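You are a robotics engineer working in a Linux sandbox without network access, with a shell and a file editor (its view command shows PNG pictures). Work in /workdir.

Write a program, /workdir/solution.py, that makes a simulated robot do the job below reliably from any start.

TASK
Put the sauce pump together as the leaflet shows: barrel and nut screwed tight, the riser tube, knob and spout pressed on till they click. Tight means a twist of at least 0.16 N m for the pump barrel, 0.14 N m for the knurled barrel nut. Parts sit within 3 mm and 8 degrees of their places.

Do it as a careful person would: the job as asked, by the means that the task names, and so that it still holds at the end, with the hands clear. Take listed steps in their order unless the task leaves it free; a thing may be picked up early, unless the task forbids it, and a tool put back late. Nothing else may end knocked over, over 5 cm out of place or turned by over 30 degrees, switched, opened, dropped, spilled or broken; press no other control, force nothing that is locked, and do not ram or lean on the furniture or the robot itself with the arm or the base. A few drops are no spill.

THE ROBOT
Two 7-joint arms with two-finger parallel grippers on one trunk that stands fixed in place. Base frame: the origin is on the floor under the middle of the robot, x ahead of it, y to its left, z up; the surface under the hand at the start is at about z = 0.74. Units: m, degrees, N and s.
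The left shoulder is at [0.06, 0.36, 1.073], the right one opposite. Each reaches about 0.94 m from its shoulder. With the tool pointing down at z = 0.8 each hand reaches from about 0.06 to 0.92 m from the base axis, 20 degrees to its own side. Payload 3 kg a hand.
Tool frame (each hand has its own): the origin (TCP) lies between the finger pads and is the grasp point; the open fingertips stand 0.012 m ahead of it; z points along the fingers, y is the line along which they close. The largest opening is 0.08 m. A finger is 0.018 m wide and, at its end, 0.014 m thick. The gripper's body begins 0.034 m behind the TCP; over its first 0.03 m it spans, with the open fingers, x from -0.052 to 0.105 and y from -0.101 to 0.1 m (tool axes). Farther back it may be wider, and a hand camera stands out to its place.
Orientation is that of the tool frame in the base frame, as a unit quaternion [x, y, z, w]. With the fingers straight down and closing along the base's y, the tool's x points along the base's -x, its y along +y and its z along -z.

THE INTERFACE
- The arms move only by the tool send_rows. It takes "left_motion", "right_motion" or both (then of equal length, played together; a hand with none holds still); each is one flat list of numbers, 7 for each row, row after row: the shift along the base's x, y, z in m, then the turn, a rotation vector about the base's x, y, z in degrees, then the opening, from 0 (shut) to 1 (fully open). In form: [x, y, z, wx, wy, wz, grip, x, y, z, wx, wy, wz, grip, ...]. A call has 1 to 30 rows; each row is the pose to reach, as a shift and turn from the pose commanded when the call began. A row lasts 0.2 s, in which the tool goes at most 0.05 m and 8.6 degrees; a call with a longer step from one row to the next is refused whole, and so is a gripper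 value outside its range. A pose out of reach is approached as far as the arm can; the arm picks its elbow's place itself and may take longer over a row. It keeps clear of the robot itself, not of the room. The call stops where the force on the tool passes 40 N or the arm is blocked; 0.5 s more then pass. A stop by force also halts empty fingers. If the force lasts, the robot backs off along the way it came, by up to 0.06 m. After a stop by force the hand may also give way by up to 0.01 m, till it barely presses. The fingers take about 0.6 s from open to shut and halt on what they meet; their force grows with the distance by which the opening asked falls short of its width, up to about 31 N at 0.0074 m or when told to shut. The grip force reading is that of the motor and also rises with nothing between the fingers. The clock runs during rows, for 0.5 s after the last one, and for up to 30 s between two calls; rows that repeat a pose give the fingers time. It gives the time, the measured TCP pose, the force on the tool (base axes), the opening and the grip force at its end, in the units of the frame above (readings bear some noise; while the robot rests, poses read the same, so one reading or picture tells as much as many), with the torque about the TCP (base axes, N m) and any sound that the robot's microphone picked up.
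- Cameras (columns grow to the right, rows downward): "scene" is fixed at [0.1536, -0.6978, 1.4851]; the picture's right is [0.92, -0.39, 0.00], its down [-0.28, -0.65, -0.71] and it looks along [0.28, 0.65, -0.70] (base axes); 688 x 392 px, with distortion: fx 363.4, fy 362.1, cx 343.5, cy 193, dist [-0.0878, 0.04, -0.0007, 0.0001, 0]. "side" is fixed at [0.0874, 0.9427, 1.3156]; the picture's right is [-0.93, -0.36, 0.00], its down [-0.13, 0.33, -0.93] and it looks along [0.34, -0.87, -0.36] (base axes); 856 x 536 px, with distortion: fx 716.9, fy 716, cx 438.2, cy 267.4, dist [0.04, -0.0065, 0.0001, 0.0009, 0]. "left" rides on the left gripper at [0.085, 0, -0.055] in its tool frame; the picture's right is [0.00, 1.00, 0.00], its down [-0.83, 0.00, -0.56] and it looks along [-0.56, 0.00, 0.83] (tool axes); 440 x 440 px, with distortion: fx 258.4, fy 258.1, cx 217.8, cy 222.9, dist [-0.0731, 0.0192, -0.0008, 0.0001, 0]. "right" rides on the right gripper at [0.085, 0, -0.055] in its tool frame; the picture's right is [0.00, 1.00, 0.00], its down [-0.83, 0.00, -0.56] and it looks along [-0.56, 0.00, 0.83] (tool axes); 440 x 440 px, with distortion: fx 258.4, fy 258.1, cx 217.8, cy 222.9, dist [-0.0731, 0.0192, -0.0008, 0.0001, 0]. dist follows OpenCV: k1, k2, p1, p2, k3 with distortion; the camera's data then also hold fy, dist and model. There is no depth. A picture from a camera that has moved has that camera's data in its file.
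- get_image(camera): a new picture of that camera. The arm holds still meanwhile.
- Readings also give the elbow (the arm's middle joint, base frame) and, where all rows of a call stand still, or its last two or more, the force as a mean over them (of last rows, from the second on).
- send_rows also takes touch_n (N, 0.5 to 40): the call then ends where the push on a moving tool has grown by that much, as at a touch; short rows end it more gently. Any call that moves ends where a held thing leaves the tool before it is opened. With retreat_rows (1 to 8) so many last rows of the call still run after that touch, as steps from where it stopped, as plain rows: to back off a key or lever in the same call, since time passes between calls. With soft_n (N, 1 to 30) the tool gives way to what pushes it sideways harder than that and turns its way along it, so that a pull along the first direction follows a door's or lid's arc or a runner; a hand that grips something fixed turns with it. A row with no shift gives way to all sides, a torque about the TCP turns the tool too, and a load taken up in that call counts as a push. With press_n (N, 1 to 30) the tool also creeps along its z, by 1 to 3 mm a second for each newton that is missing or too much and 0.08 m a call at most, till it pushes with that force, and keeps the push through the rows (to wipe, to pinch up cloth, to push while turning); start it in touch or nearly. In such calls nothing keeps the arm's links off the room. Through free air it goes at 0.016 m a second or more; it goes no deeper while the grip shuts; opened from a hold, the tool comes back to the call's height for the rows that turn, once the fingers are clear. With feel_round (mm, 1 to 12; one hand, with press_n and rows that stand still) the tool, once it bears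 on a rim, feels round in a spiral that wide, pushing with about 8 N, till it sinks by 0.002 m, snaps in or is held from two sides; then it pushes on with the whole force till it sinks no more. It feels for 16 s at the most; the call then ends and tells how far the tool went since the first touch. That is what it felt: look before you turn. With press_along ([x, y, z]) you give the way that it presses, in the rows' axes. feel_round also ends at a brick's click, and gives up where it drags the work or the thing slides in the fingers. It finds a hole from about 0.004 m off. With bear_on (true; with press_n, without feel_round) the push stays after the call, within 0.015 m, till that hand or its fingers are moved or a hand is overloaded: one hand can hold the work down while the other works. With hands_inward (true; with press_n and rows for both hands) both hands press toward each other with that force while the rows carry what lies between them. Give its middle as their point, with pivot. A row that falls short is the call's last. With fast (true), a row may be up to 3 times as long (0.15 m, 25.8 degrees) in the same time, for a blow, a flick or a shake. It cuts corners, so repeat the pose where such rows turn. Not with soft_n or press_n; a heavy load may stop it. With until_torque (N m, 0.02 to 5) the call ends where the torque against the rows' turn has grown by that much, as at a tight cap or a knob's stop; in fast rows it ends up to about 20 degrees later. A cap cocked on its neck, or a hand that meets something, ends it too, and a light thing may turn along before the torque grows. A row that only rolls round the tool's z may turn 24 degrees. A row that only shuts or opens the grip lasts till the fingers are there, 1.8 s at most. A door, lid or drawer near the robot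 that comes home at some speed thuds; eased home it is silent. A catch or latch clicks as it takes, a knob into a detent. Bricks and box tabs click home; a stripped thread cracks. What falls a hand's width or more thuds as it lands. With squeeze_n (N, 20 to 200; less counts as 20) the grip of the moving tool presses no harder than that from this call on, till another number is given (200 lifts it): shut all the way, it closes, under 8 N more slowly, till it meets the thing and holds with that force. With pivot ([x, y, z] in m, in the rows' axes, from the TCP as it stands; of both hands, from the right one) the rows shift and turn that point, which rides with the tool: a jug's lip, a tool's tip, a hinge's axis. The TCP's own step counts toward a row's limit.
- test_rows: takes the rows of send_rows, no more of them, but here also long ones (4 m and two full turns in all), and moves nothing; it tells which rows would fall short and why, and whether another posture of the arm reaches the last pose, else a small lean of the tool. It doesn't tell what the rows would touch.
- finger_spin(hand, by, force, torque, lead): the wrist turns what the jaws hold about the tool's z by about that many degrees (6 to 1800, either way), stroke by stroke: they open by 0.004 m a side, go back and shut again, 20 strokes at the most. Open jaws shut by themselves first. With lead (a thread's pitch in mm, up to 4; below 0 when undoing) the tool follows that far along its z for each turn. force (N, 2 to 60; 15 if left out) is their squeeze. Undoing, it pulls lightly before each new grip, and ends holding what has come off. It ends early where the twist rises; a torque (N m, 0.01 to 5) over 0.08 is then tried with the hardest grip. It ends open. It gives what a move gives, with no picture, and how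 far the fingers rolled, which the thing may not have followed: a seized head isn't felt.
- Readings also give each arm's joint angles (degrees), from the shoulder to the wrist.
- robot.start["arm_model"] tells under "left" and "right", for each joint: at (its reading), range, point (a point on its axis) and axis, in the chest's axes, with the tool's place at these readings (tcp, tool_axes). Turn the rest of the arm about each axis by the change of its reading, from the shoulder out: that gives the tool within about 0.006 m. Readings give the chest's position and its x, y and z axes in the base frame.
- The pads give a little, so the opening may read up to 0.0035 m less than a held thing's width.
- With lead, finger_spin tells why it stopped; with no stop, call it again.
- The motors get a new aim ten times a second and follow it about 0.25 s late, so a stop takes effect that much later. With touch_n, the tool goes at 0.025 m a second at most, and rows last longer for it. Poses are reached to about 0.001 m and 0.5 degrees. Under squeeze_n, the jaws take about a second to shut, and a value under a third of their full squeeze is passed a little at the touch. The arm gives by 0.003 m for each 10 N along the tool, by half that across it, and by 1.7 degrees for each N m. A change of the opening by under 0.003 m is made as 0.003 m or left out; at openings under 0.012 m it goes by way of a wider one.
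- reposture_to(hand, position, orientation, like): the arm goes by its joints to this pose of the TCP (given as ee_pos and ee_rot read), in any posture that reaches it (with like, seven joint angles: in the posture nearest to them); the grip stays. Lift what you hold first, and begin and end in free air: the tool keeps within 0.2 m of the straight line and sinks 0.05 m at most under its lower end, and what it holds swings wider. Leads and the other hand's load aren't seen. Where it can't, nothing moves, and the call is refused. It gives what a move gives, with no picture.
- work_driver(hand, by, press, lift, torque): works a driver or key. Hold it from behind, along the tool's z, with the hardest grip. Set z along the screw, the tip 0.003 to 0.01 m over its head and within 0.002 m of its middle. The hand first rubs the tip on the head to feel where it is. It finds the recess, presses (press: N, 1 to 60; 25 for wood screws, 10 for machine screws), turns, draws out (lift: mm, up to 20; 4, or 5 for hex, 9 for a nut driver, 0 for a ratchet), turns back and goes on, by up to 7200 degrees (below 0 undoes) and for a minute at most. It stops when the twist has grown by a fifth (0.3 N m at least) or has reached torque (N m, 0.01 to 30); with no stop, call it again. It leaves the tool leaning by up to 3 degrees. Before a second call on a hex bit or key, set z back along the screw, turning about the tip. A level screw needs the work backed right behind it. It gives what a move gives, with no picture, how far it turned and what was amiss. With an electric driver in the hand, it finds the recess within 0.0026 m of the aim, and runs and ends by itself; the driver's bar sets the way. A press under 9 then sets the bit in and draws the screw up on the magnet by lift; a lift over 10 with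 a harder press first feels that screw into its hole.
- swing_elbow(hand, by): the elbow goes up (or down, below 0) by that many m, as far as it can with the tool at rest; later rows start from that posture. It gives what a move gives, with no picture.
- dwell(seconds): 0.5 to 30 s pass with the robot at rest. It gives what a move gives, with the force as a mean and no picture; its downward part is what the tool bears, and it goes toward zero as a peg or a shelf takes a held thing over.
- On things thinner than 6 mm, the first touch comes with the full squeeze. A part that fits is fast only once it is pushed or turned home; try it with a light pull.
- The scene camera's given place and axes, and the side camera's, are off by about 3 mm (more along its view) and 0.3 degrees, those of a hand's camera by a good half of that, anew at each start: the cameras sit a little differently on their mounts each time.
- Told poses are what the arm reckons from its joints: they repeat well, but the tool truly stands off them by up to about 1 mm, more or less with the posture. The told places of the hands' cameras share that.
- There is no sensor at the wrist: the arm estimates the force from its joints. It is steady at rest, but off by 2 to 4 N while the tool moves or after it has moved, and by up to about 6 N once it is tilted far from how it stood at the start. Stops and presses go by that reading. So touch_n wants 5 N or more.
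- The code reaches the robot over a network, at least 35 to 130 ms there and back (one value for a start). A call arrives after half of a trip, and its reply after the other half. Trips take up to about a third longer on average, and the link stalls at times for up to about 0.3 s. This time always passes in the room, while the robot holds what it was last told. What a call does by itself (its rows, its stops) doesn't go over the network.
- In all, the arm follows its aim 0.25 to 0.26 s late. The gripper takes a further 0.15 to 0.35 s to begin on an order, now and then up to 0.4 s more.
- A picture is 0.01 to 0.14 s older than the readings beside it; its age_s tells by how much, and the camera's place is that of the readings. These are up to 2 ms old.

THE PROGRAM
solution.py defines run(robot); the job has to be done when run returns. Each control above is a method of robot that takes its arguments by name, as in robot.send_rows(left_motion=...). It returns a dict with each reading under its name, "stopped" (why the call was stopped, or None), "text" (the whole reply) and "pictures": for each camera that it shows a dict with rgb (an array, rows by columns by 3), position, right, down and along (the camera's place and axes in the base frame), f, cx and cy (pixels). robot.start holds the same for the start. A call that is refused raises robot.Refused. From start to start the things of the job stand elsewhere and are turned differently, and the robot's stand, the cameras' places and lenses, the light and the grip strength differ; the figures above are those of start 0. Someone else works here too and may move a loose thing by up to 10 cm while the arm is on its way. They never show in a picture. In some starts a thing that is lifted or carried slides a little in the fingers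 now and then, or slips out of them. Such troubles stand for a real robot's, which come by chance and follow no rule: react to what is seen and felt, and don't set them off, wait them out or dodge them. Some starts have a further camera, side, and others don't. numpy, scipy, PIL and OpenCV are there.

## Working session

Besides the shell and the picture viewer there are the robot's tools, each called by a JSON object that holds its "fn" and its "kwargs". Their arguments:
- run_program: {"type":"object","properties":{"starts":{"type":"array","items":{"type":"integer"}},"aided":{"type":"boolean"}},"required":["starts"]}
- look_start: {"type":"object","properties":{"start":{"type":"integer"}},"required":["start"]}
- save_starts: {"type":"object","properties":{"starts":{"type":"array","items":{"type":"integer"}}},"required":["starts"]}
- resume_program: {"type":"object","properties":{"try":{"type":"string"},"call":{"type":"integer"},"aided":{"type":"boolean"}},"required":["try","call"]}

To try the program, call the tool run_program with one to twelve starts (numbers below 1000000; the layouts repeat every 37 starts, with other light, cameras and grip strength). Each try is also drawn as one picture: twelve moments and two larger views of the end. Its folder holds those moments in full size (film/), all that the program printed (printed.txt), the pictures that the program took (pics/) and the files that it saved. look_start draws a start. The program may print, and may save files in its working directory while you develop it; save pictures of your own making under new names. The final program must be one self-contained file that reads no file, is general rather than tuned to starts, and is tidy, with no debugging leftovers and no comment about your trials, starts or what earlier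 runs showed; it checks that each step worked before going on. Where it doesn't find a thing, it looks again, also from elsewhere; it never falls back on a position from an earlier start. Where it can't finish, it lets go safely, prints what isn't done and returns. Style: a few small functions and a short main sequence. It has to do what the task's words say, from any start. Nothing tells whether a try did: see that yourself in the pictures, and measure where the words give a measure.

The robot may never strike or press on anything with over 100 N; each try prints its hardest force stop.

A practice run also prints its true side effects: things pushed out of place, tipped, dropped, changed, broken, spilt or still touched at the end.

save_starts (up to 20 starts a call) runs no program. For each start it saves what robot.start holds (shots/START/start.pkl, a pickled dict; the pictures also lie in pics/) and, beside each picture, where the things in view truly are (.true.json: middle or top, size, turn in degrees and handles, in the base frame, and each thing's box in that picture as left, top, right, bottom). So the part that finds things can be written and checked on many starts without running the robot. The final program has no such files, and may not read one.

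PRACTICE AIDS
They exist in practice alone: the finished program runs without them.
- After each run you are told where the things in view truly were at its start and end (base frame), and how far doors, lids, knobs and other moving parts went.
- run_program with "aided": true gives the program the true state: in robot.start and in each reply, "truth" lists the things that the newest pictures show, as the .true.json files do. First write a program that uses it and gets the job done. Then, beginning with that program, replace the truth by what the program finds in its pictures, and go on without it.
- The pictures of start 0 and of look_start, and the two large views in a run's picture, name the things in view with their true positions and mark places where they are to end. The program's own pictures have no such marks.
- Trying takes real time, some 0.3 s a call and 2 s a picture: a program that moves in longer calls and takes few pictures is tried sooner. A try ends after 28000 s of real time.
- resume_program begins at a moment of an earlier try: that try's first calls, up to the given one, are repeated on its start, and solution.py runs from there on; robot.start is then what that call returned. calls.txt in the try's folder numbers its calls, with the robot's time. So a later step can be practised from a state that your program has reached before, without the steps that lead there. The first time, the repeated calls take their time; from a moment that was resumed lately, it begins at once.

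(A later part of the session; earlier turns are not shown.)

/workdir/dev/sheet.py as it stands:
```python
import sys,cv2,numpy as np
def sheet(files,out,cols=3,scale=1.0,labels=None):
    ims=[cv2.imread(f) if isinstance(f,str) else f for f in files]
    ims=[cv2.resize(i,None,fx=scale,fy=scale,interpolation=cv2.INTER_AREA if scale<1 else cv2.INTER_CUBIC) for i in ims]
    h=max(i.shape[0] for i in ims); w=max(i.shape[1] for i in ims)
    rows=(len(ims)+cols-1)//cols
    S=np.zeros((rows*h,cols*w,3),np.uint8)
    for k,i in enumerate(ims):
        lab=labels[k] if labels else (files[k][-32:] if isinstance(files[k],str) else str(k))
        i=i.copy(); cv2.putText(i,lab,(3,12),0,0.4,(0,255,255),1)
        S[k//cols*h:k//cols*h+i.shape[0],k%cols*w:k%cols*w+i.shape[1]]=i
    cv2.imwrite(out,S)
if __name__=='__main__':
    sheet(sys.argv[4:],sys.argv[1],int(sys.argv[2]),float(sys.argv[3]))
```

View /tmp/a.png

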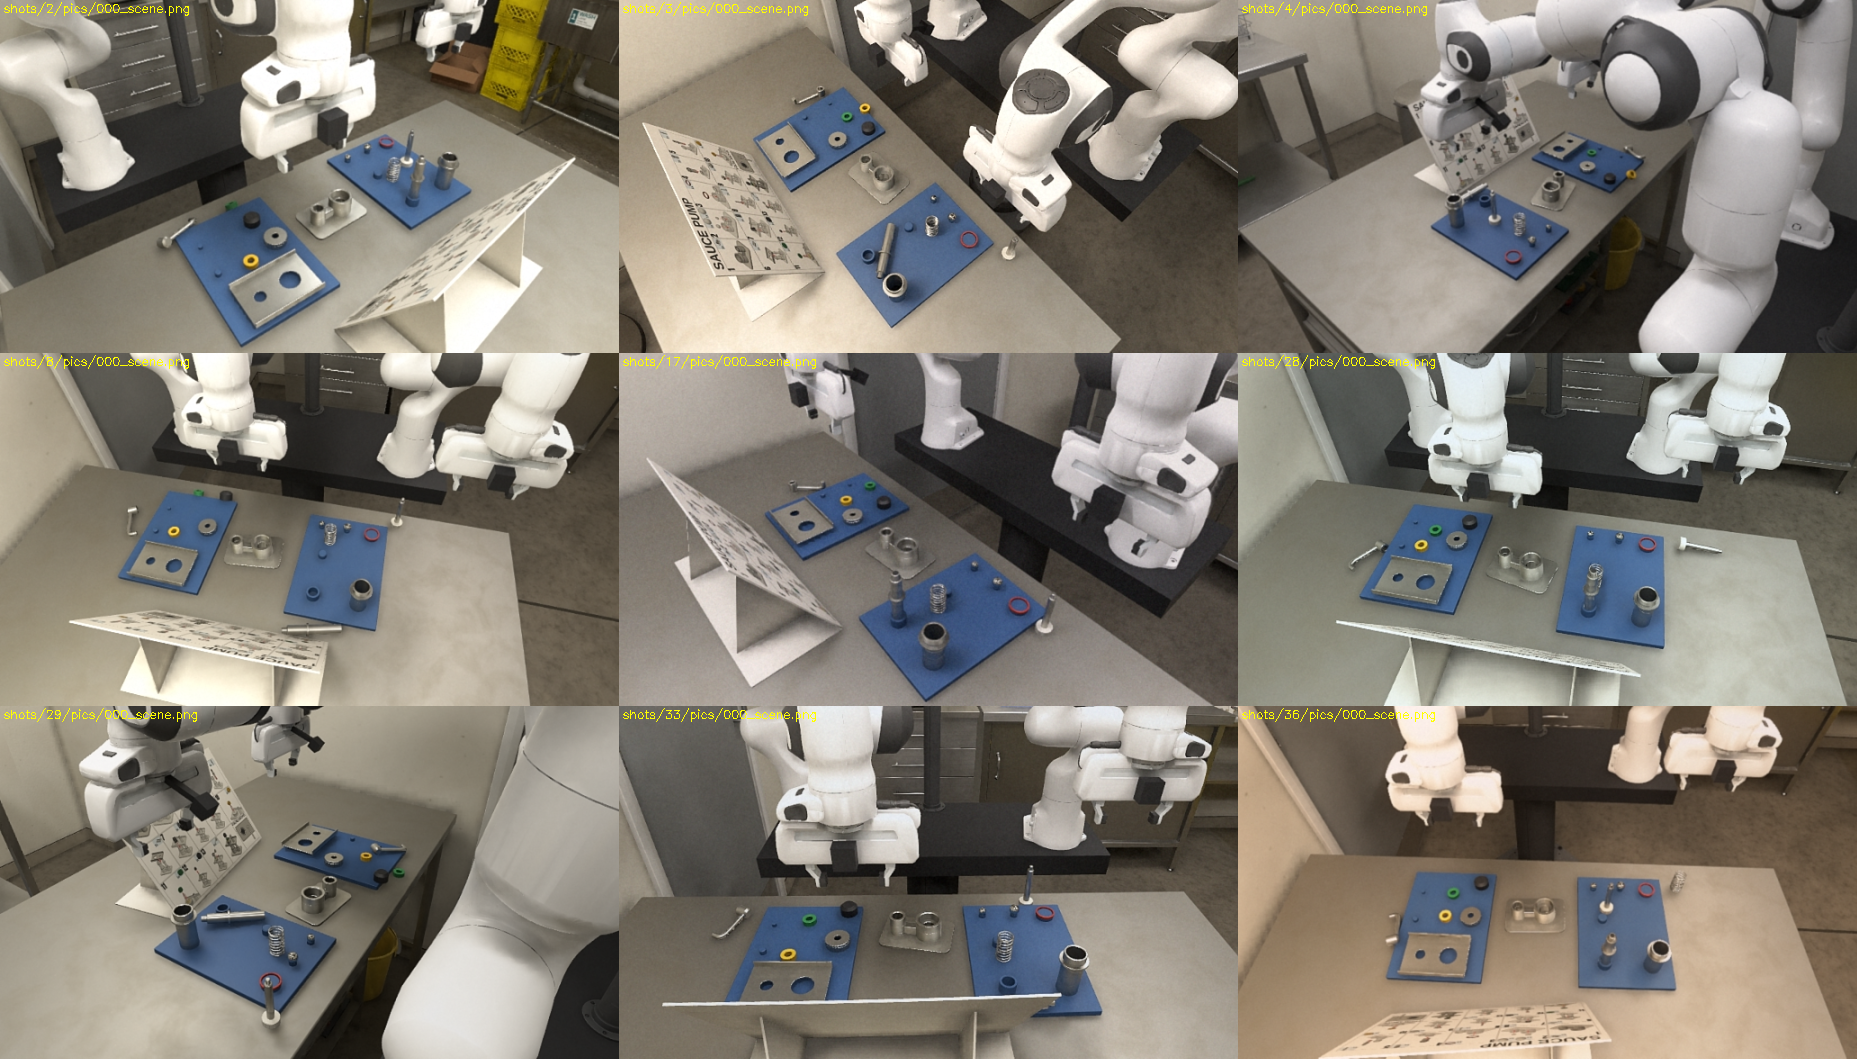

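```bash
cd /workdir; cat > dev/base0.py <<'E'
import numpy as np, cv2, pickle
from scipy.spatial.transform import Rotation as Rot
DOWN = Rot.from_quat([0,1,0,0])
def down(yaw=0, pitch=0):
    return Rot.from_euler('z',yaw,degrees=True)*Rot.from_euler('y',-pitch,degrees=True)*DOWN
class Bot:
    def __init__(s, robot):
        s.r=robot; s.last=robot.start; s.grip={h:min(1,robot.start[h+'_gripper_width']/0.08) for h in('left','right')}; s.n=0
    def pos(s,h): return np.array(s.last[h+'_ee_pos'])
    def rot(s,h): return Rot.from_quat(s.last[h+'_ee_rot'])
    def call(s,name,**k):
        s.last=getattr(s.r,name)(**k); return s.last
    def move(s,h,p=None,R=None,grip=None,step=0.045,turn=8,**k):
        p=s.pos(h) if p is None else np.array(p,float); R=s.rot(h) if R is None else R
        if grip is not None: s.grip[h]=grip
        while True:
            d=p-s.pos(h); w=np.degrees((R*s.rot(h).inv()).as_rotvec())
            n=int(max(1,np.ceil(np.linalg.norm(d)/step),np.ceil(np.linalg.norm(w)/turn)))
            rows=[]
            for i in range(1,min(n,30)+1): rows+=[*(d*i/n),*(w*i/n),s.grip[h]]
            r=s.call('send_rows',**{h+'_motion':[float(x) for x in rows]},**k)
            if n<=30 or r['stopped']: 
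                if r['stopped']: print('stopped',r['stopped'])
                return r
    def pic(s,c,name=None):
        r=s.r.get_image(camera=c); p=r['pictures'][c]
        if name:
            pickle.dump({**p,'truth':r.get('truth'),'read':{k:v for k,v in s.last.items() if k not in('pictures','arm_model')}},open(name+'.pkl','wb'))
        return p
E
cat dev/base0.py > solution.py; cat >> solution.py <<'E'
def run(robot):
    b=Bot(robot)
    h='right'
    R=down(0,22)
    for k,(x,y,z) in enumerate([(0.60,-0.15,1.0),(0.68,-0.15,0.97),(0.72,-0.05,0.98),(0.72,-0.15,0.98),(0.72,-0.25,0.98),(0.68,-0.25,0.90),(0.68,-0.15,0.90)]):
        r=b.move(h,(x,y,z),R)
        if k==0: print(r.keys(), r['text'], r['pictures'].keys())
        p=b.pic(h)
    print(b.r.get_image(camera='left').keys())
    print(b.r.get_image(camera='left')['text'])
E
```

```text
(no output)
```

{"fn": "run_program", "kwargs": {"starts": [0], "aided": true}}

```text
start 0: the program ran to its end; ended at 10 s after 16 calls; force stops 0; side effects: none; picture: runs/004_start0/film.png
truly, at the start (base frame, m): valve block middle [0.467, -0.165, 0.764], turned -89.0 degrees; large valve ball middle [0.44, 0.065, 0.771], turned -90.0 degrees; small valve ball middle [0.44, -0.005, 0.767], turned -90.0 degrees; barrel seal middle [0.445, 0.133, 0.764], turned -90.0 degrees; pump lid middle [0.655, -0.375, 0.772], turned -90.0 degrees; return spring middle [0.492, 0.026, 0.78], turned 85.0 degrees; plunger middle [0.372, 0.082, 0.794], turned -152.0 degrees; portion collar middle [0.564, -0.378, 0.759], turned 162.0 degrees; portion collar middle [0.424, -0.362, 0.759], turned 162.0 degrees; pump barrel middle [0.655, 0.125, 0.798], turned -90.0 degrees; riser tube middle [0.655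, 0.015, 0.821], turned -90.0 degrees; knurled barrel nut middle [0.545, -0.31, 0.762], turned -90.0 degrees; plunger knob middle [0.45, -0.31, 0.765], turned -90.0 degrees; sauce spout middle [0.422, -0.422, 0.761], turned -169.0 degrees; barrel board middle [0.555, 0.065, 0.757], turned -90.0 degrees; lid board middle [0.555, -0.375, 0.752], turned -90.0 degrees
truly, at the end (base frame, m): valve block middle [0.467, -0.165, 0.764], turned -89.0 degrees; large valve ball middle [0.44, 0.065, 0.771], turned -90.0 degrees; small valve ball middle [0.44, -0.005, 0.767], turned -90.0 degrees; barrel seal middle [0.445, 0.133, 0.764], turned -90.0 degrees; pump lid middle [0.655, -0.375, 0.772], turned -90.0 degrees; return spring middle [0.492, 0.026, 0.78], turned 85.0 degrees; plunger middle [0.372, 0.082, 0.794], turned -152.0 degrees; portion collar middle [0.564, -0.378, 0.759], turned 162.0 degrees; portion collar middle [0.424, -0.362, 0.759], turned 162.0 degrees; pump barrel middle [0.655, 0.125, 0.798], turned -90.0 degrees; riser tube middle [0.655, 0.015, 0.821], turned -90.0 degrees; knurled barrel nut middle [0.545, -0.31, 0.762], turned -90.0 degrees; plunger knob middle [0.45, -0.31, 0.765], turned -90.0 degrees; sauce spout middle [0.422, -0.422, 0.761], turned -169.0 degrees; sauce pump leaflet middle [0.851, -0.112, 0.873], turned -90.0 degrees; barrel board middle [0.555, 0.065, 0.757], turned -90.0 degrees
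dict_keys(['stopped', 'text', 'clock', 'left_ee_pos', 'left_ee_rot', 'left_contact_force', 'left_wrist_torque', 'left_gripper_width', 'left_gripper_force', 'left_joint angles', 'left_elbow', 'right_ee_pos', 'right_ee_rot', 'right_contact_force', 'right_wrist_torque', 'right_gripper_width', 'right_gripper_force', 'right_joint angles', 'right_elbow', "right joints allow a turn about the tool's z of", 'chest position', 'chest axes', 'truth', 'pictures']) clock: 1.6
left_ee_pos: [0.479, 0.1899, 1.0353]
left_ee_rot: [-0.001, 1.0, 0.001, -0.001]
left_contact_force: [0.9, -0.2, -0.3]
left_wrist_torque: [0.01, 0.12, 0.0]
left_gripper_width: 0.08
left_gripper_force: 0.1
left_joint angles: [14.9, -13.9, 7.0, 139.5, 2.0, 54.4, 20.6]
left_elbow: [0.061, 0.3489, 1.3992]
right_ee_pos: [0.5998, -0.1502, 0.9998]
right_ee_rot: [0.001, 0.982, -0.003, 0.19]
right_contact_force: [-1.9, -1.1, -0.9]
right_wrist_torque: [0.16, -0.46, 0.07]
right_gripper_width: 0.08
right_gripper_force: 0.1
right_joint angles: [10.6, 3.4, 10.9, 132.3, -20.7, 25.4, 38.8]
right_elbow: [0.1551, -0.326, 1.3841]
right joints allow a turn about the tool's z of: [80.0, -250.0]
chest position: [-0.0002, -0.0, 1.073]
chest axes: [[1.0, 0.0, 0.0001], [0.0, 1.0, 0.0001], [-0.0001, -0.0001, 1.0]] dict_keys([])
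dict_keys(['stopped', 'text', 'taken', 'truth', 'pictures'])
taken
```

```bash
cd /workdir; ls runs/004_start0 runs/004_start0/*/; cat runs/004_start0/calls.txt | cut -c1-200; python3 - <<'E'
import cv2,glob,sys
sys.path.insert(0,'dev')
from sheet import sheet
fs=sorted(glob.glob('runs/004_start0/pics/*right.png'))
sheet([cv2.rotate(cv2.imread(f),cv2.ROTATE_180) for f in fs[-7:]],'/tmp/a.png',4,1.1)
E
```

```text
runs/004_start0:
calls.txt
film
film.png
pics
printed.txt
solution.py

runs/004_start0/film/:
00_0s.png
01_0s.png
02_0s.png
03_5s.png
04_5s.png
05_5s.png
06_5s.png
07_5s.png
08_5s.png
09_10s.png
10_10s.png
11_10s.png

runs/004_start0/pics/:
000_left.json
000_left.png
000_right.json
000_right.png
000_scene.json
000_scene.png
000_side.json
000_side.png
002_right.json
002_right.png
004_right.json
004_right.png
006_right.json
006_right.png
009_right.json
009_right.png
011_right.json
011_right.png
013_right.json
013_right.png
015_right.json
015_right.png
016_left.json
016_left.png
017_left.json
017_left.png
1 1.6 s send_rows
2 1.6 s get_image
3 2.6 s send_rows
4 2.7 s get_image
5 3.9 s send_rows
6 3.9 s get_image
7 5.2 s send_rows
8 5.3 s get_image
9 6.4 s send_rows
10 6.5 s get_image
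11 7.6 s send_rows
12 7.7 s get_image
13 9.6 s send_rows
14 9.7 s get_image
15 9.8 s get_image
16 9.8 s get_image
```

View /tmp/a.png

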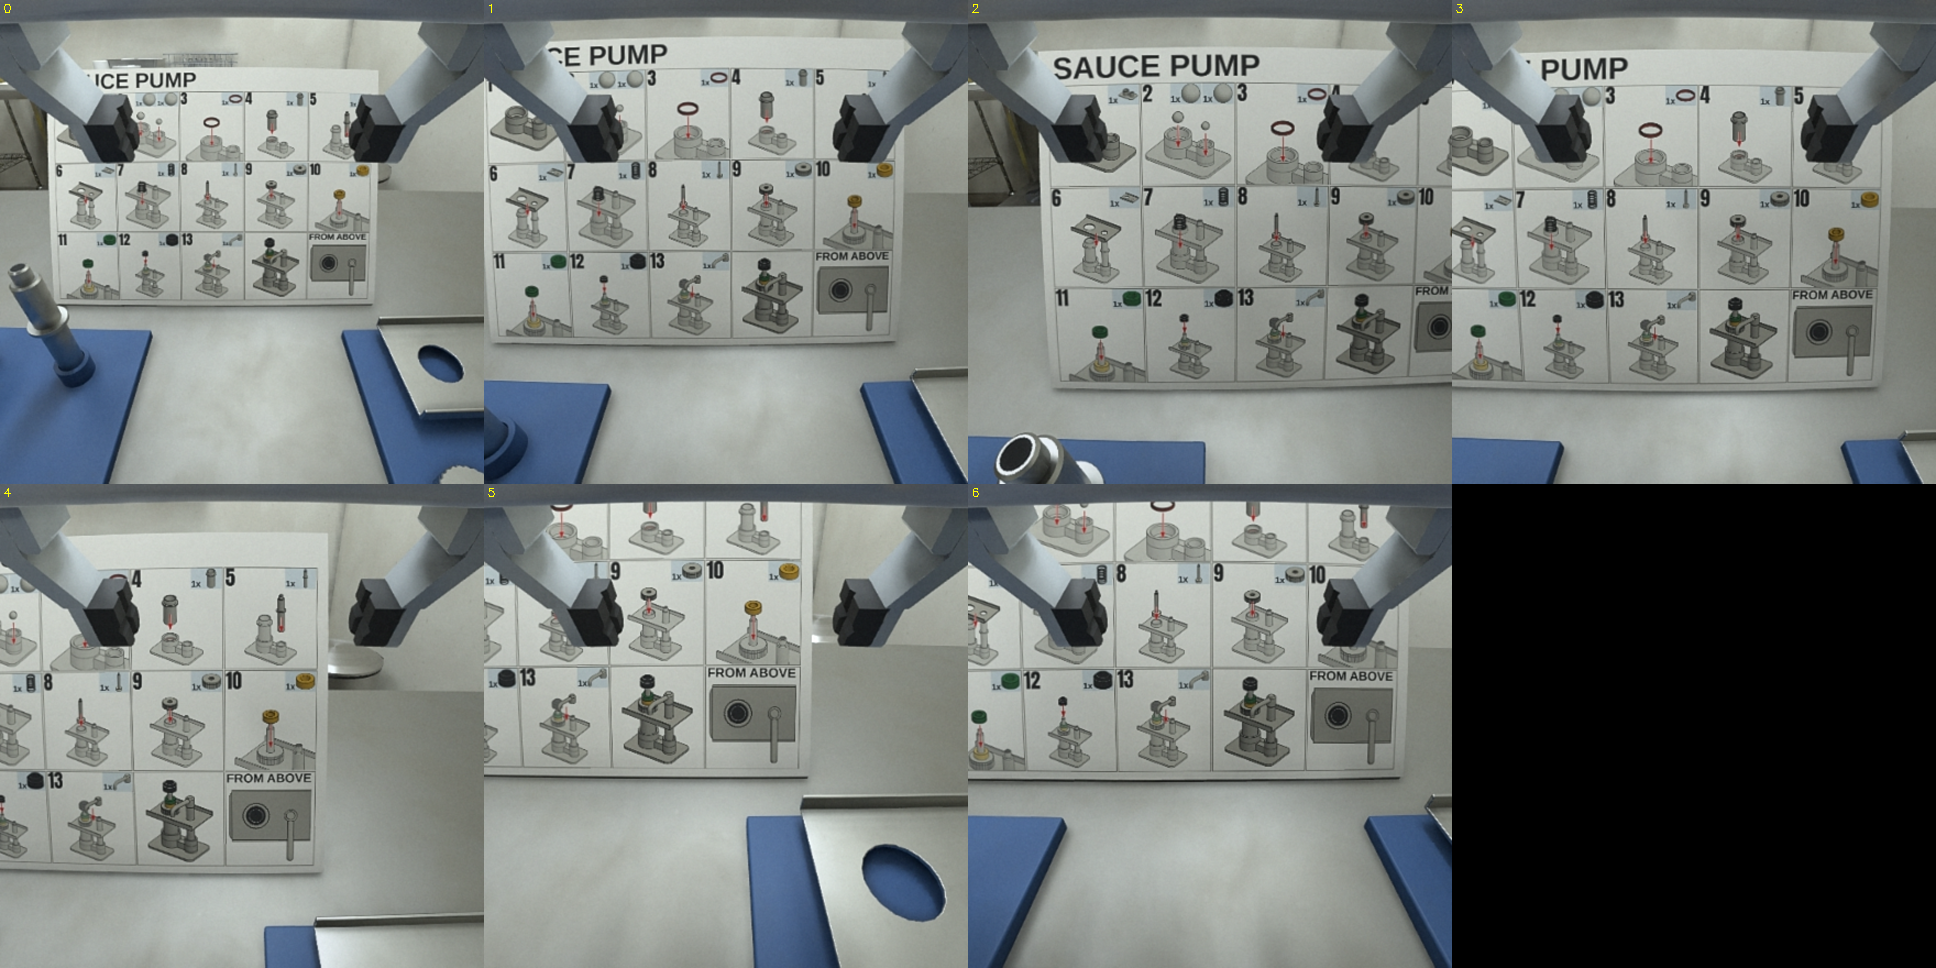

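```bash
cd /workdir; cat dev/base0.py > solution.py; cat >> solution.py <<'E'
def run(robot):
    b=Bot(robot)
    h='right'
    R=down(0,22)
    T=robot.start['truth']
    def get(T,n): return [t for t in T if t['name']==n]
    lb=(get(T,'lid board') or get(T,'barrel board'))[0]
    c=np.array(lb['centre']); c[1]+= 0.22 if lb['name']=='lid board' else -0.22
    b.move('left',(0.4,0.45,1.1))
    b.move(h,(c[0]+0.1,c[1]+0.04,1.04),R)
    r=robot.get_image(camera=h)
    L=get(r['truth'],'sauce pump leaflet'); print(L)
    L=L[0]; p=np.array(L['centre']); yaw=L['yaw']+90
    Z=Rot.from_euler('z',yaw,degrees=True)
    for dx,dy,z in [(-0.05,0.12,1.02),(-0.05,0,1.02),(-0.05,-0.12,1.02),(-0.085,-0.12,0.965),(-0.085,0,0.965),(-0.085,0.12,0.965),(-0.115,0.0,0.91),(-0.115,-0.12,0.91)]:
        b.move(h,p*[1,1,0]+Z.apply([dx,dy,z]),down(yaw,22)); b.pic(h)
E
```

```text
(no output)
```

{"fn": "run_program", "kwargs": {"starts": [0,1,2,3,8,29,37], "aided": true}}

```text
start 0: the program ran to its end; ended at 14 s after 19 calls; force stops 0; side effects: none; picture: runs/005_start0/film.png
truly, at the start (base frame, m): valve block middle [0.467, -0.165, 0.764], turned -89.0 degrees; large valve ball middle [0.44, 0.065, 0.771], turned -90.0 degrees; small valve ball middle [0.44, -0.005, 0.767], turned -90.0 degrees; barrel seal middle [0.445, 0.133, 0.764], turned -90.0 degrees; pump lid middle [0.655, -0.375, 0.772], turned -90.0 degrees; return spring middle [0.492, 0.026, 0.78], turned 85.0 degrees; plunger middle [0.372, 0.082, 0.794], turned -152.0 degrees; portion collar middle [0.564, -0.378, 0.759], turned 162.0 degrees; portion collar middle [0.424, -0.362, 0.759], turned 162.0 degrees; pump barrel middle [0.655, 0.125, 0.798], turned -90.0 degrees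; riser tube middle [0.655, 0.015, 0.821], turned -90.0 degrees; knurled barrel nut middle [0.545, -0.31, 0.762], turned -90.0 degrees; plunger knob middle [0.45, -0.31, 0.765], turned -90.0 degrees; sauce spout middle [0.422, -0.422, 0.761], turned -169.0 degrees; barrel board middle [0.555, 0.065, 0.757], turned -90.0 degrees; lid board middle [0.555, -0.375, 0.752], turned -90.0 degrees
truly, at the end (base frame, m): valve block middle [0.467, -0.165, 0.764], turned -89.0 degrees; large valve ball middle [0.44, 0.065, 0.771], turned -90.0 degrees; small valve ball middle [0.44, -0.005, 0.767], turned -90.0 degrees; barrel seal middle [0.445, 0.133, 0.764], turned -90.0 degrees; pump lid middle [0.655, -0.375, 0.772], turned -90.0 degrees; return spring middle [0.492, 0.026, 0.78], turned 85.0 degrees; plunger middle [0.372, 0.082, 0.794], turned -152.0 degrees; portion collar middle [0.564, -0.378, 0.759], turned 162.0 degrees; portion collar middle [0.424, -0.362, 0.759], turned 162.0 degrees; pump barrel middle [0.655, 0.125, 0.798], turned -90.0 degrees; riser tube middle [0.655, 0.015, 0.821], turned -90.0 degrees; knurled barrel nut middle [0.545, -0.31, 0.762], turned -90.0 degrees; plunger knob middle [0.45, -0.31, 0.765], turned -90.0 degrees; sauce spout middle [0.422, -0.422, 0.761], turned -169.0 degrees; sauce pump leaflet middle [0.851, -0.112, 0.873], turned -90.0 degrees; lid board middle [0.555, -0.375, 0.752], turned -90.0 degrees
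[{'name': 'sauce pump leaflet', 'centre': [0.851, -0.112, 0.873], 'size': [0.42, 0.193, 0.265], 'yaw': -90.0, 'tilt': 0, 'foot_top_z': [0.74, 1.005]}]

start 1: the program ran to its end; ended at 17 s after 19 calls; force stops 0; side effects: none; picture: runs/005_start1/film.png
truly, at the start (base frame, m): valve block middle [0.54, -0.146, 0.764], turned -95.0 degrees; large valve ball middle [0.44, 0.065, 0.771], turned -90.0 degrees; small valve ball middle [0.44, -0.005, 0.767], turned -90.0 degrees; barrel seal middle [0.445, 0.133, 0.764], turned -90.0 degrees; pump lid middle [0.655, -0.375, 0.772], turned -90.0 degrees; return spring middle [0.359, 0.147, 0.756], turned 87.0 degrees; plunger middle [0.445, 0.197, 0.794], turned 171.0 degrees; portion collar middle [0.385, -0.383, 0.755], turned 88.0 degrees; portion collar middle [0.528, -0.383, 0.759], turned -111.0 degrees; pump barrel middle [0.655, 0.125, 0.798], turned -90.0 degrees; riser tube middle [0.655, 0.015, 0.821], turned -90.0 degrees; knurled barrel nut middle [0.545, -0.31, 0.762], turned -90.0 degrees; plunger knob middle [0.431, -0.31, 0.765], turned 119.0 degrees; sauce spout middle [0.497, -0.472, 0.759], turned -137.0 degrees; barrel board middle [0.555, 0.065, 0.757], turned -90.0 degrees; lid board middle [0.555, -0.375, 0.752], turned -90.0 degrees
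truly, at the end (base frame, m): valve block middle [0.54, -0.146, 0.764], turned -95.0 degrees; large valve ball middle [0.44, 0.065, 0.771], turned -90.0 degrees; small valve ball middle [0.44, -0.005, 0.767], turned -90.0 degrees; barrel seal middle [0.445, 0.133, 0.764], turned -90.0 degrees; pump lid middle [0.655, -0.375, 0.772], turned -90.0 degrees; return spring middle [0.359, 0.147, 0.756], turned 87.0 degrees; plunger middle [0.445, 0.197, 0.794], turned 171.0 degrees; portion collar middle [0.385, -0.383, 0.755], turned 88.0 degrees; portion collar middle [0.528, -0.383, 0.759], turned -111.0 degrees; pump barrel middle [0.655, 0.125, 0.798], turned -90.0 degrees; riser tube middle [0.655, 0.015, 0.821], turned -90.0 degrees; knurled barrel nut middle [0.545, -0.31, 0.762], turned -90.0 degrees; plunger knob middle [0.431, -0.31, 0.765], turned 119.0 degrees; sauce spout middle [0.497, -0.472, 0.759], turned -137.0 degrees; sauce pump leaflet middle [0.845, -0.162, 0.873], turned -90.0 degrees; lid board middle [0.555, -0.375, 0.752], turned -90.0 degrees
[{'name': 'sauce pump leaflet', 'centre': [0.845, -0.162, 0.873], 'size': [0.42, 0.193, 0.265], 'yaw': -90.0, 'tilt': 0, 'foot_top_z': [0.74, 1.005]}]

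start 2: the program ran to its end; ended at 16 s after 19 calls; force stops 0; side effects: none; picture: runs/005_start2/film.png
truly, at the start (base frame, m): valve block middle [0.545, 0.044, 0.764], turned -88.0 degrees; large valve ball middle [0.422, 0.267, 0.771], turned -91.0 degrees; small valve ball middle [0.421, 0.197, 0.767], turned -91.0 degrees; barrel seal middle [0.427, 0.335, 0.764], turned -91.0 degrees; pump lid middle [0.657, -0.178, 0.772], turned -91.0 degrees; return spring middle [0.543, 0.243, 0.78], turned 89.0 degrees; plunger middle [0.522, 0.316, 0.807], turned -91.0 degrees; portion collar middle [0.57, -0.185, 0.759], turned 147.0 degrees; portion collar middle [0.391, -0.136, 0.753], turned 37.0 degrees; pump barrel middle [0.637, 0.325, 0.798], turned -91.0 degrees; riser tube middle [0.636, 0.215, 0.821], turned -91.0 degrees; knurled barrel nut middle [0.547, -0.111, 0.762], turned -91.0 degrees; plunger knob middle [0.47, -0.125, 0.765], turned -23.0 degrees; sauce spout middle [0.401, -0.27, 0.756], turned -163.0 degrees; barrel board middle [0.537, 0.266, 0.757], turned -91.0 degrees; lid board middle [0.557, -0.177, 0.752], turned -91.0 degrees
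truly, at the end (base frame, m): valve block middle [0.545, 0.044, 0.764], turned -88.0 degrees; large valve ball middle [0.422, 0.267, 0.771], turned -91.0 degrees; small valve ball middle [0.421, 0.197, 0.767], turned -91.0 degrees; barrel seal middle [0.427, 0.335, 0.764], turned -91.0 degrees; pump lid middle [0.657, -0.178, 0.772], turned -91.0 degrees; return spring middle [0.543, 0.243, 0.78], turned 89.0 degrees; plunger middle [0.522, 0.316, 0.807], turned -91.0 degrees; portion collar middle [0.57, -0.185, 0.759], turned 147.0 degrees; portion collar middle [0.391, -0.136, 0.753], turned 37.0 degrees; pump barrel middle [0.637, 0.325, 0.798], turned -91.0 degrees; riser tube middle [0.636, 0.215, 0.821], turned -91.0 degrees; knurled barrel nut middle [0.547, -0.111, 0.762], turned -91.0 degrees; plunger knob middle [0.47, -0.125, 0.765], turned -23.0 degrees; sauce spout middle [0.401, -0.27, 0.756], turned -163.0 degrees; sauce pump leaflet middle [0.855, 0.079, 0.873], turned -85.0 degrees; lid board middle [0.557, -0.177, 0.752], turned -91.0 degrees
[{'name': 'sauce pump leaflet', 'centre': [0.855, 0.079, 0.873], 'size': [0.42, 0.193, 0.265], 'yaw': -85.0, 'tilt': 0, 'foot_top_z': [0.74, 1.005]}]

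start 3: the program ran to its end; ended at 15 s after 19 calls; force stops 0; side effects: none; picture: runs/005_start3/film.png
truly, at the start (base frame, m): valve block middle [0.604, -0.007, 0.764], turned -82.0 degrees; large valve ball middle [0.54, 0.215, 0.771], turned -90.0 degrees; small valve ball middle [0.54, 0.145, 0.767], turned -90.0 degrees; barrel seal middle [0.545, 0.283, 0.764], turned -90.0 degrees; pump lid middle [0.755, -0.225, 0.772], turned -90.0 degrees; return spring middle [0.596, 0.206, 0.78], turned 167.0 degrees; plunger middle [0.492, 0.366, 0.794], turned -14.0 degrees; portion collar middle [0.502, -0.213, 0.759], turned 174.0 degrees; portion collar middle [0.56, -0.22, 0.759], turned 35.0 degrees; pump barrel middle [0.755, 0.275, 0.798], turned -90.0 degrees; riser tube middle [0.716, 0.181, 0.768], turned -138.0 degrees; knurled barrel nut middle [0.627, -0.164, 0.762], turned 11.0 degrees; plunger knob middle [0.537, -0.145, 0.765], turned -2.0 degrees; sauce spout middle [0.605, -0.367, 0.754], turned -101.0 degrees; barrel board middle [0.655, 0.215, 0.757], turned -90.0 degrees; lid board middle [0.655, -0.225, 0.752], turned -90.0 degrees
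truly, at the end (base frame, m): valve block middle [0.604, -0.007, 0.764], turned -82.0 degrees; large valve ball middle [0.54, 0.215, 0.771], turned -90.0 degrees; small valve ball middle [0.54, 0.145, 0.767], turned -90.0 degrees; barrel seal middle [0.545, 0.283, 0.764], turned -90.0 degrees; pump lid middle [0.755, -0.225, 0.772], turned -90.0 degrees; return spring middle [0.596, 0.206, 0.78], turned 167.0 degrees; plunger middle [0.492, 0.366, 0.794], turned -14.0 degrees; portion collar middle [0.502, -0.213, 0.759], turned 174.0 degrees; portion collar middle [0.56, -0.22, 0.759], turned 35.0 degrees; pump barrel middle [0.755, 0.275, 0.798], turned -90.0 degrees; riser tube middle [0.716, 0.181, 0.768], turned -138.0 degrees; knurled barrel nut middle [0.627, -0.164, 0.762], turned 11.0 degrees; plunger knob middle [0.537, -0.145, 0.765], turned -2.0 degrees; sauce spout middle [0.605, -0.367, 0.754], turned -101.0 degrees; sauce pump leaflet middle [0.942, -0.088, 0.873], turned -92.0 degrees; lid board middle [0.655, -0.225, 0.752], turned -90.0 degrees
[{'name': 'sauce pump leaflet', 'centre': [0.942, -0.088, 0.873], 'size': [0.42, 0.193, 0.265], 'yaw': -92.0, 'tilt': 0, 'foot_top_z': [0.74, 1.005]}]

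start 8: the program ran to its end; ended at 14 s after 19 calls; force stops 0; side effects: none; picture: runs/005_start8/film.png
truly, at the start (base frame, m): valve block middle [0.501, -0.017, 0.764], turned -84.0 degrees; large valve ball middle [0.39, 0.215, 0.771], turned -90.0 degrees; small valve ball middle [0.39, 0.145, 0.767], turned -90.0 degrees; barrel seal middle [0.395, 0.283, 0.764], turned -90.0 degrees; pump lid middle [0.605, -0.225, 0.772], turned -90.0 degrees; return spring middle [0.432, 0.175, 0.78], turned 91.0 degrees; plunger middle [0.326, 0.347, 0.794], turned 1.0 degrees; portion collar middle [0.499, -0.246, 0.759], turned -160.0 degrees; portion collar middle [0.34, -0.241, 0.753], turned 145.0 degrees; pump barrel middle [0.605, 0.275, 0.798], turned -90.0 degrees; riser tube middle [0.691, 0.18, 0.755], turned 10.0 degrees; knurled barrel nut middle [0.466, -0.159, 0.762], turned 39.0 degrees; plunger knob middle [0.339, -0.152, 0.76], turned 171.0 degrees; sauce spout middle [0.483, -0.39, 0.749], turned 30.0 degrees; lid board middle [0.505, -0.225, 0.752], turned -90.0 degrees; barrel board middle [0.505, 0.215, 0.757], turned -90.0 degrees
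truly, at the end (base frame, m): valve block middle [0.501, -0.017, 0.764], turned -84.0 degrees; large valve ball middle [0.39, 0.215, 0.771], turned -90.0 degrees; small valve ball middle [0.39, 0.145, 0.767], turned -90.0 degrees; barrel seal middle [0.395, 0.283, 0.764], turned -90.0 degrees; pump lid middle [0.605, -0.225, 0.772], turned -90.0 degrees; return spring middle [0.432, 0.175, 0.78], turned 91.0 degrees; plunger middle [0.326, 0.347, 0.794], turned 1.0 degrees; portion collar middle [0.499, -0.246, 0.759], turned -160.0 degrees; portion collar middle [0.34, -0.241, 0.753], turned 145.0 degrees; pump barrel middle [0.605, 0.275, 0.798], turned -90.0 degrees; riser tube middle [0.691, 0.18, 0.755], turned 10.0 degrees; knurled barrel nut middle [0.466, -0.159, 0.762], turned 39.0 degrees; plunger knob middle [0.339, -0.152, 0.76], turned 171.0 degrees; sauce spout middle [0.483, -0.39, 0.749], turned 30.0 degrees; sauce pump leaflet middle [0.811, 0.016, 0.873], turned -88.0 degrees; lid board middle [0.505, -0.225, 0.752], turned -90.0 degrees
[{'name': 'sauce pump leaflet', 'centre': [0.811, 0.016, 0.873], 'size': [0.42, 0.193, 0.265], 'yaw': -88.0, 'tilt': 0, 'foot_top_z': [0.74, 1.005]}]

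start 29: the program ran to its end; ended at 16 s after 19 calls; force stops 0; side effects: none; picture: runs/005_start29/film.png
truly, at the start (base frame, m): valve block middle [0.448, -0.045, 0.764], turned -97.0 degrees; large valve ball middle [0.39, 0.165, 0.771], turned -90.0 degrees; small valve ball middle [0.39, 0.095, 0.767], turned -90.0 degrees; barrel seal middle [0.395, 0.233, 0.764], turned -90.0 degrees; pump lid middle [0.605, -0.275, 0.772], turned -90.0 degrees; return spring middle [0.436, 0.151, 0.78], turned -149.0 degrees; plunger middle [0.355, 0.292, 0.794], turned 116.0 degrees; portion collar middle [0.428, -0.273, 0.759], turned 24.0 degrees; portion collar middle [0.328, -0.262, 0.746], turned 86.0 degrees; pump barrel middle [0.605, 0.225, 0.798], turned -90.0 degrees; riser tube middle [0.569, 0.124, 0.768], turned -139.0 degrees; knurled barrel nut middle [0.495, -0.21, 0.762], turned -90.0 degrees; plunger knob middle [0.354, -0.199, 0.765], turned 110.0 degrees; sauce spout middle [0.387, -0.343, 0.762], turned -141.0 degrees; sauce pump leaflet middle [0.812, -0.017, 0.873], turned -80.0 degrees; lid board middle [0.505, -0.275, 0.752], turned -90.0 degrees
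truly, at the end (base frame, m): valve block middle [0.448, -0.045, 0.764], turned -97.0 degrees; large valve ball middle [0.39, 0.165, 0.771], turned -90.0 degrees; small valve ball middle [0.39, 0.095, 0.767], turned -90.0 degrees; barrel seal middle [0.395, 0.233, 0.764], turned -90.0 degrees; pump lid middle [0.605, -0.275, 0.772], turned -90.0 degrees; return spring middle [0.436, 0.151, 0.78], turned -149.0 degrees; plunger middle [0.355, 0.292, 0.794], turned 116.0 degrees; portion collar middle [0.428, -0.273, 0.759], turned 24.0 degrees; portion collar middle [0.328, -0.262, 0.746], turned 86.0 degrees; pump barrel middle [0.605, 0.225, 0.798], turned -90.0 degrees; riser tube middle [0.569, 0.124, 0.768], turned -139.0 degrees; knurled barrel nut middle [0.495, -0.21, 0.762], turned -90.0 degrees; plunger knob middle [0.354, -0.199, 0.765], turned 110.0 degrees; sauce spout middle [0.387, -0.343, 0.762], turned -141.0 degrees; sauce pump leaflet middle [0.812, -0.017, 0.873], turned -80.0 degrees; lid board middle [0.505, -0.275, 0.752], turned -90.0 degrees
[{'name': 'sauce pump leaflet', 'centre': [0.812, -0.017, 0.873], 'size': [0.42, 0.193, 0.265], 'yaw': -80.0, 'tilt': 0, 'foot_top_z': [0.74, 1.005]}]

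start 37: the program ran to its end; ended at 17 s after 19 calls; force stops 0; side effects: none; picture: runs/005_start37/film.png
truly, at the start (base frame, m): valve block middle [0.467, -0.165, 0.764], turned -89.0 degrees; large valve ball middle [0.44, 0.065, 0.771], turned -90.0 degrees; small valve ball middle [0.44, -0.005, 0.767], turned -90.0 degrees; barrel seal middle [0.445, 0.133, 0.764], turned -90.0 degrees; pump lid middle [0.655, -0.375, 0.772], turned -90.0 degrees; return spring middle [0.492, 0.026, 0.78], turned 85.0 degrees; plunger middle [0.372, 0.082, 0.794], turned -152.0 degrees; portion collar middle [0.564, -0.378, 0.759], turned 162.0 degrees; portion collar middle [0.424, -0.362, 0.759], turned 162.0 degrees; pump barrel middle [0.655, 0.125, 0.798], turned -90.0 degrees; riser tube middle [0.655, 0.015, 0.821], turned -90.0 degrees; knurled barrel nut middle [0.545, -0.31, 0.762], turned -90.0 degrees; plunger knob middle [0.45, -0.31, 0.765], turned -90.0 degrees; sauce spout middle [0.422, -0.422, 0.761], turned -169.0 degrees; barrel board middle [0.555, 0.065, 0.757], turned -90.0 degrees; lid board middle [0.555, -0.375, 0.752], turned -90.0 degrees
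truly, at the end (base frame, m): valve block middle [0.467, -0.165, 0.764], turned -89.0 degrees; large valve ball middle [0.44, 0.065, 0.771], turned -90.0 degrees; small valve ball middle [0.44, -0.005, 0.767], turned -90.0 degrees; barrel seal middle [0.445, 0.133, 0.764], turned -90.0 degrees; pump lid middle [0.655, -0.375, 0.772], turned -90.0 degrees; return spring middle [0.492, 0.026, 0.78], turned 85.0 degrees; plunger middle [0.372, 0.082, 0.794], turned -152.0 degrees; portion collar middle [0.564, -0.378, 0.759], turned 162.0 degrees; portion collar middle [0.424, -0.362, 0.759], turned 162.0 degrees; pump barrel middle [0.655, 0.125, 0.798], turned -90.0 degrees; riser tube middle [0.655, 0.015, 0.821], turned -90.0 degrees; knurled barrel nut middle [0.545, -0.31, 0.762], turned -90.0 degrees; plunger knob middle [0.45, -0.31, 0.765], turned -90.0 degrees; sauce spout middle [0.422, -0.422, 0.761], turned -169.0 degrees; sauce pump leaflet middle [0.851, -0.112, 0.873], turned -90.0 degrees; lid board middle [0.555, -0.375, 0.752], turned -90.0 degrees
[{'name': 'sauce pump leaflet', 'centre': [0.851, -0.112, 0.873], 'size': [0.42, 0.193, 0.265], 'yaw': -90.0, 'tilt': 0, 'foot_top_z': [0.74, 1.005]}]
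```

```bash
cd /workdir; python3 - <<'E'
import cv2,glob,sys
sys.path.insert(0,'dev')
from sheet import sheet
fs=sorted(glob.glob('runs/005_start0/pics/*right.png'))
sheet([cv2.rotate(cv2.imread(f),cv2.ROTATE_180) for f in fs[-8:]],'/tmp/a.png',4,1.1)
ims=[]
for s in [1,2,3,8,29,37]:
    fs=sorted(glob.glob(f'runs/005_start{s}/pics/*right.png'))
    ims+=[cv2.rotate(cv2.imread(fs[k]),cv2.ROTATE_180)[:330] for k in (1,-4)]
sheet(ims,'/tmp/b.png',4,1.1)
E
```

```text
(no output)
```

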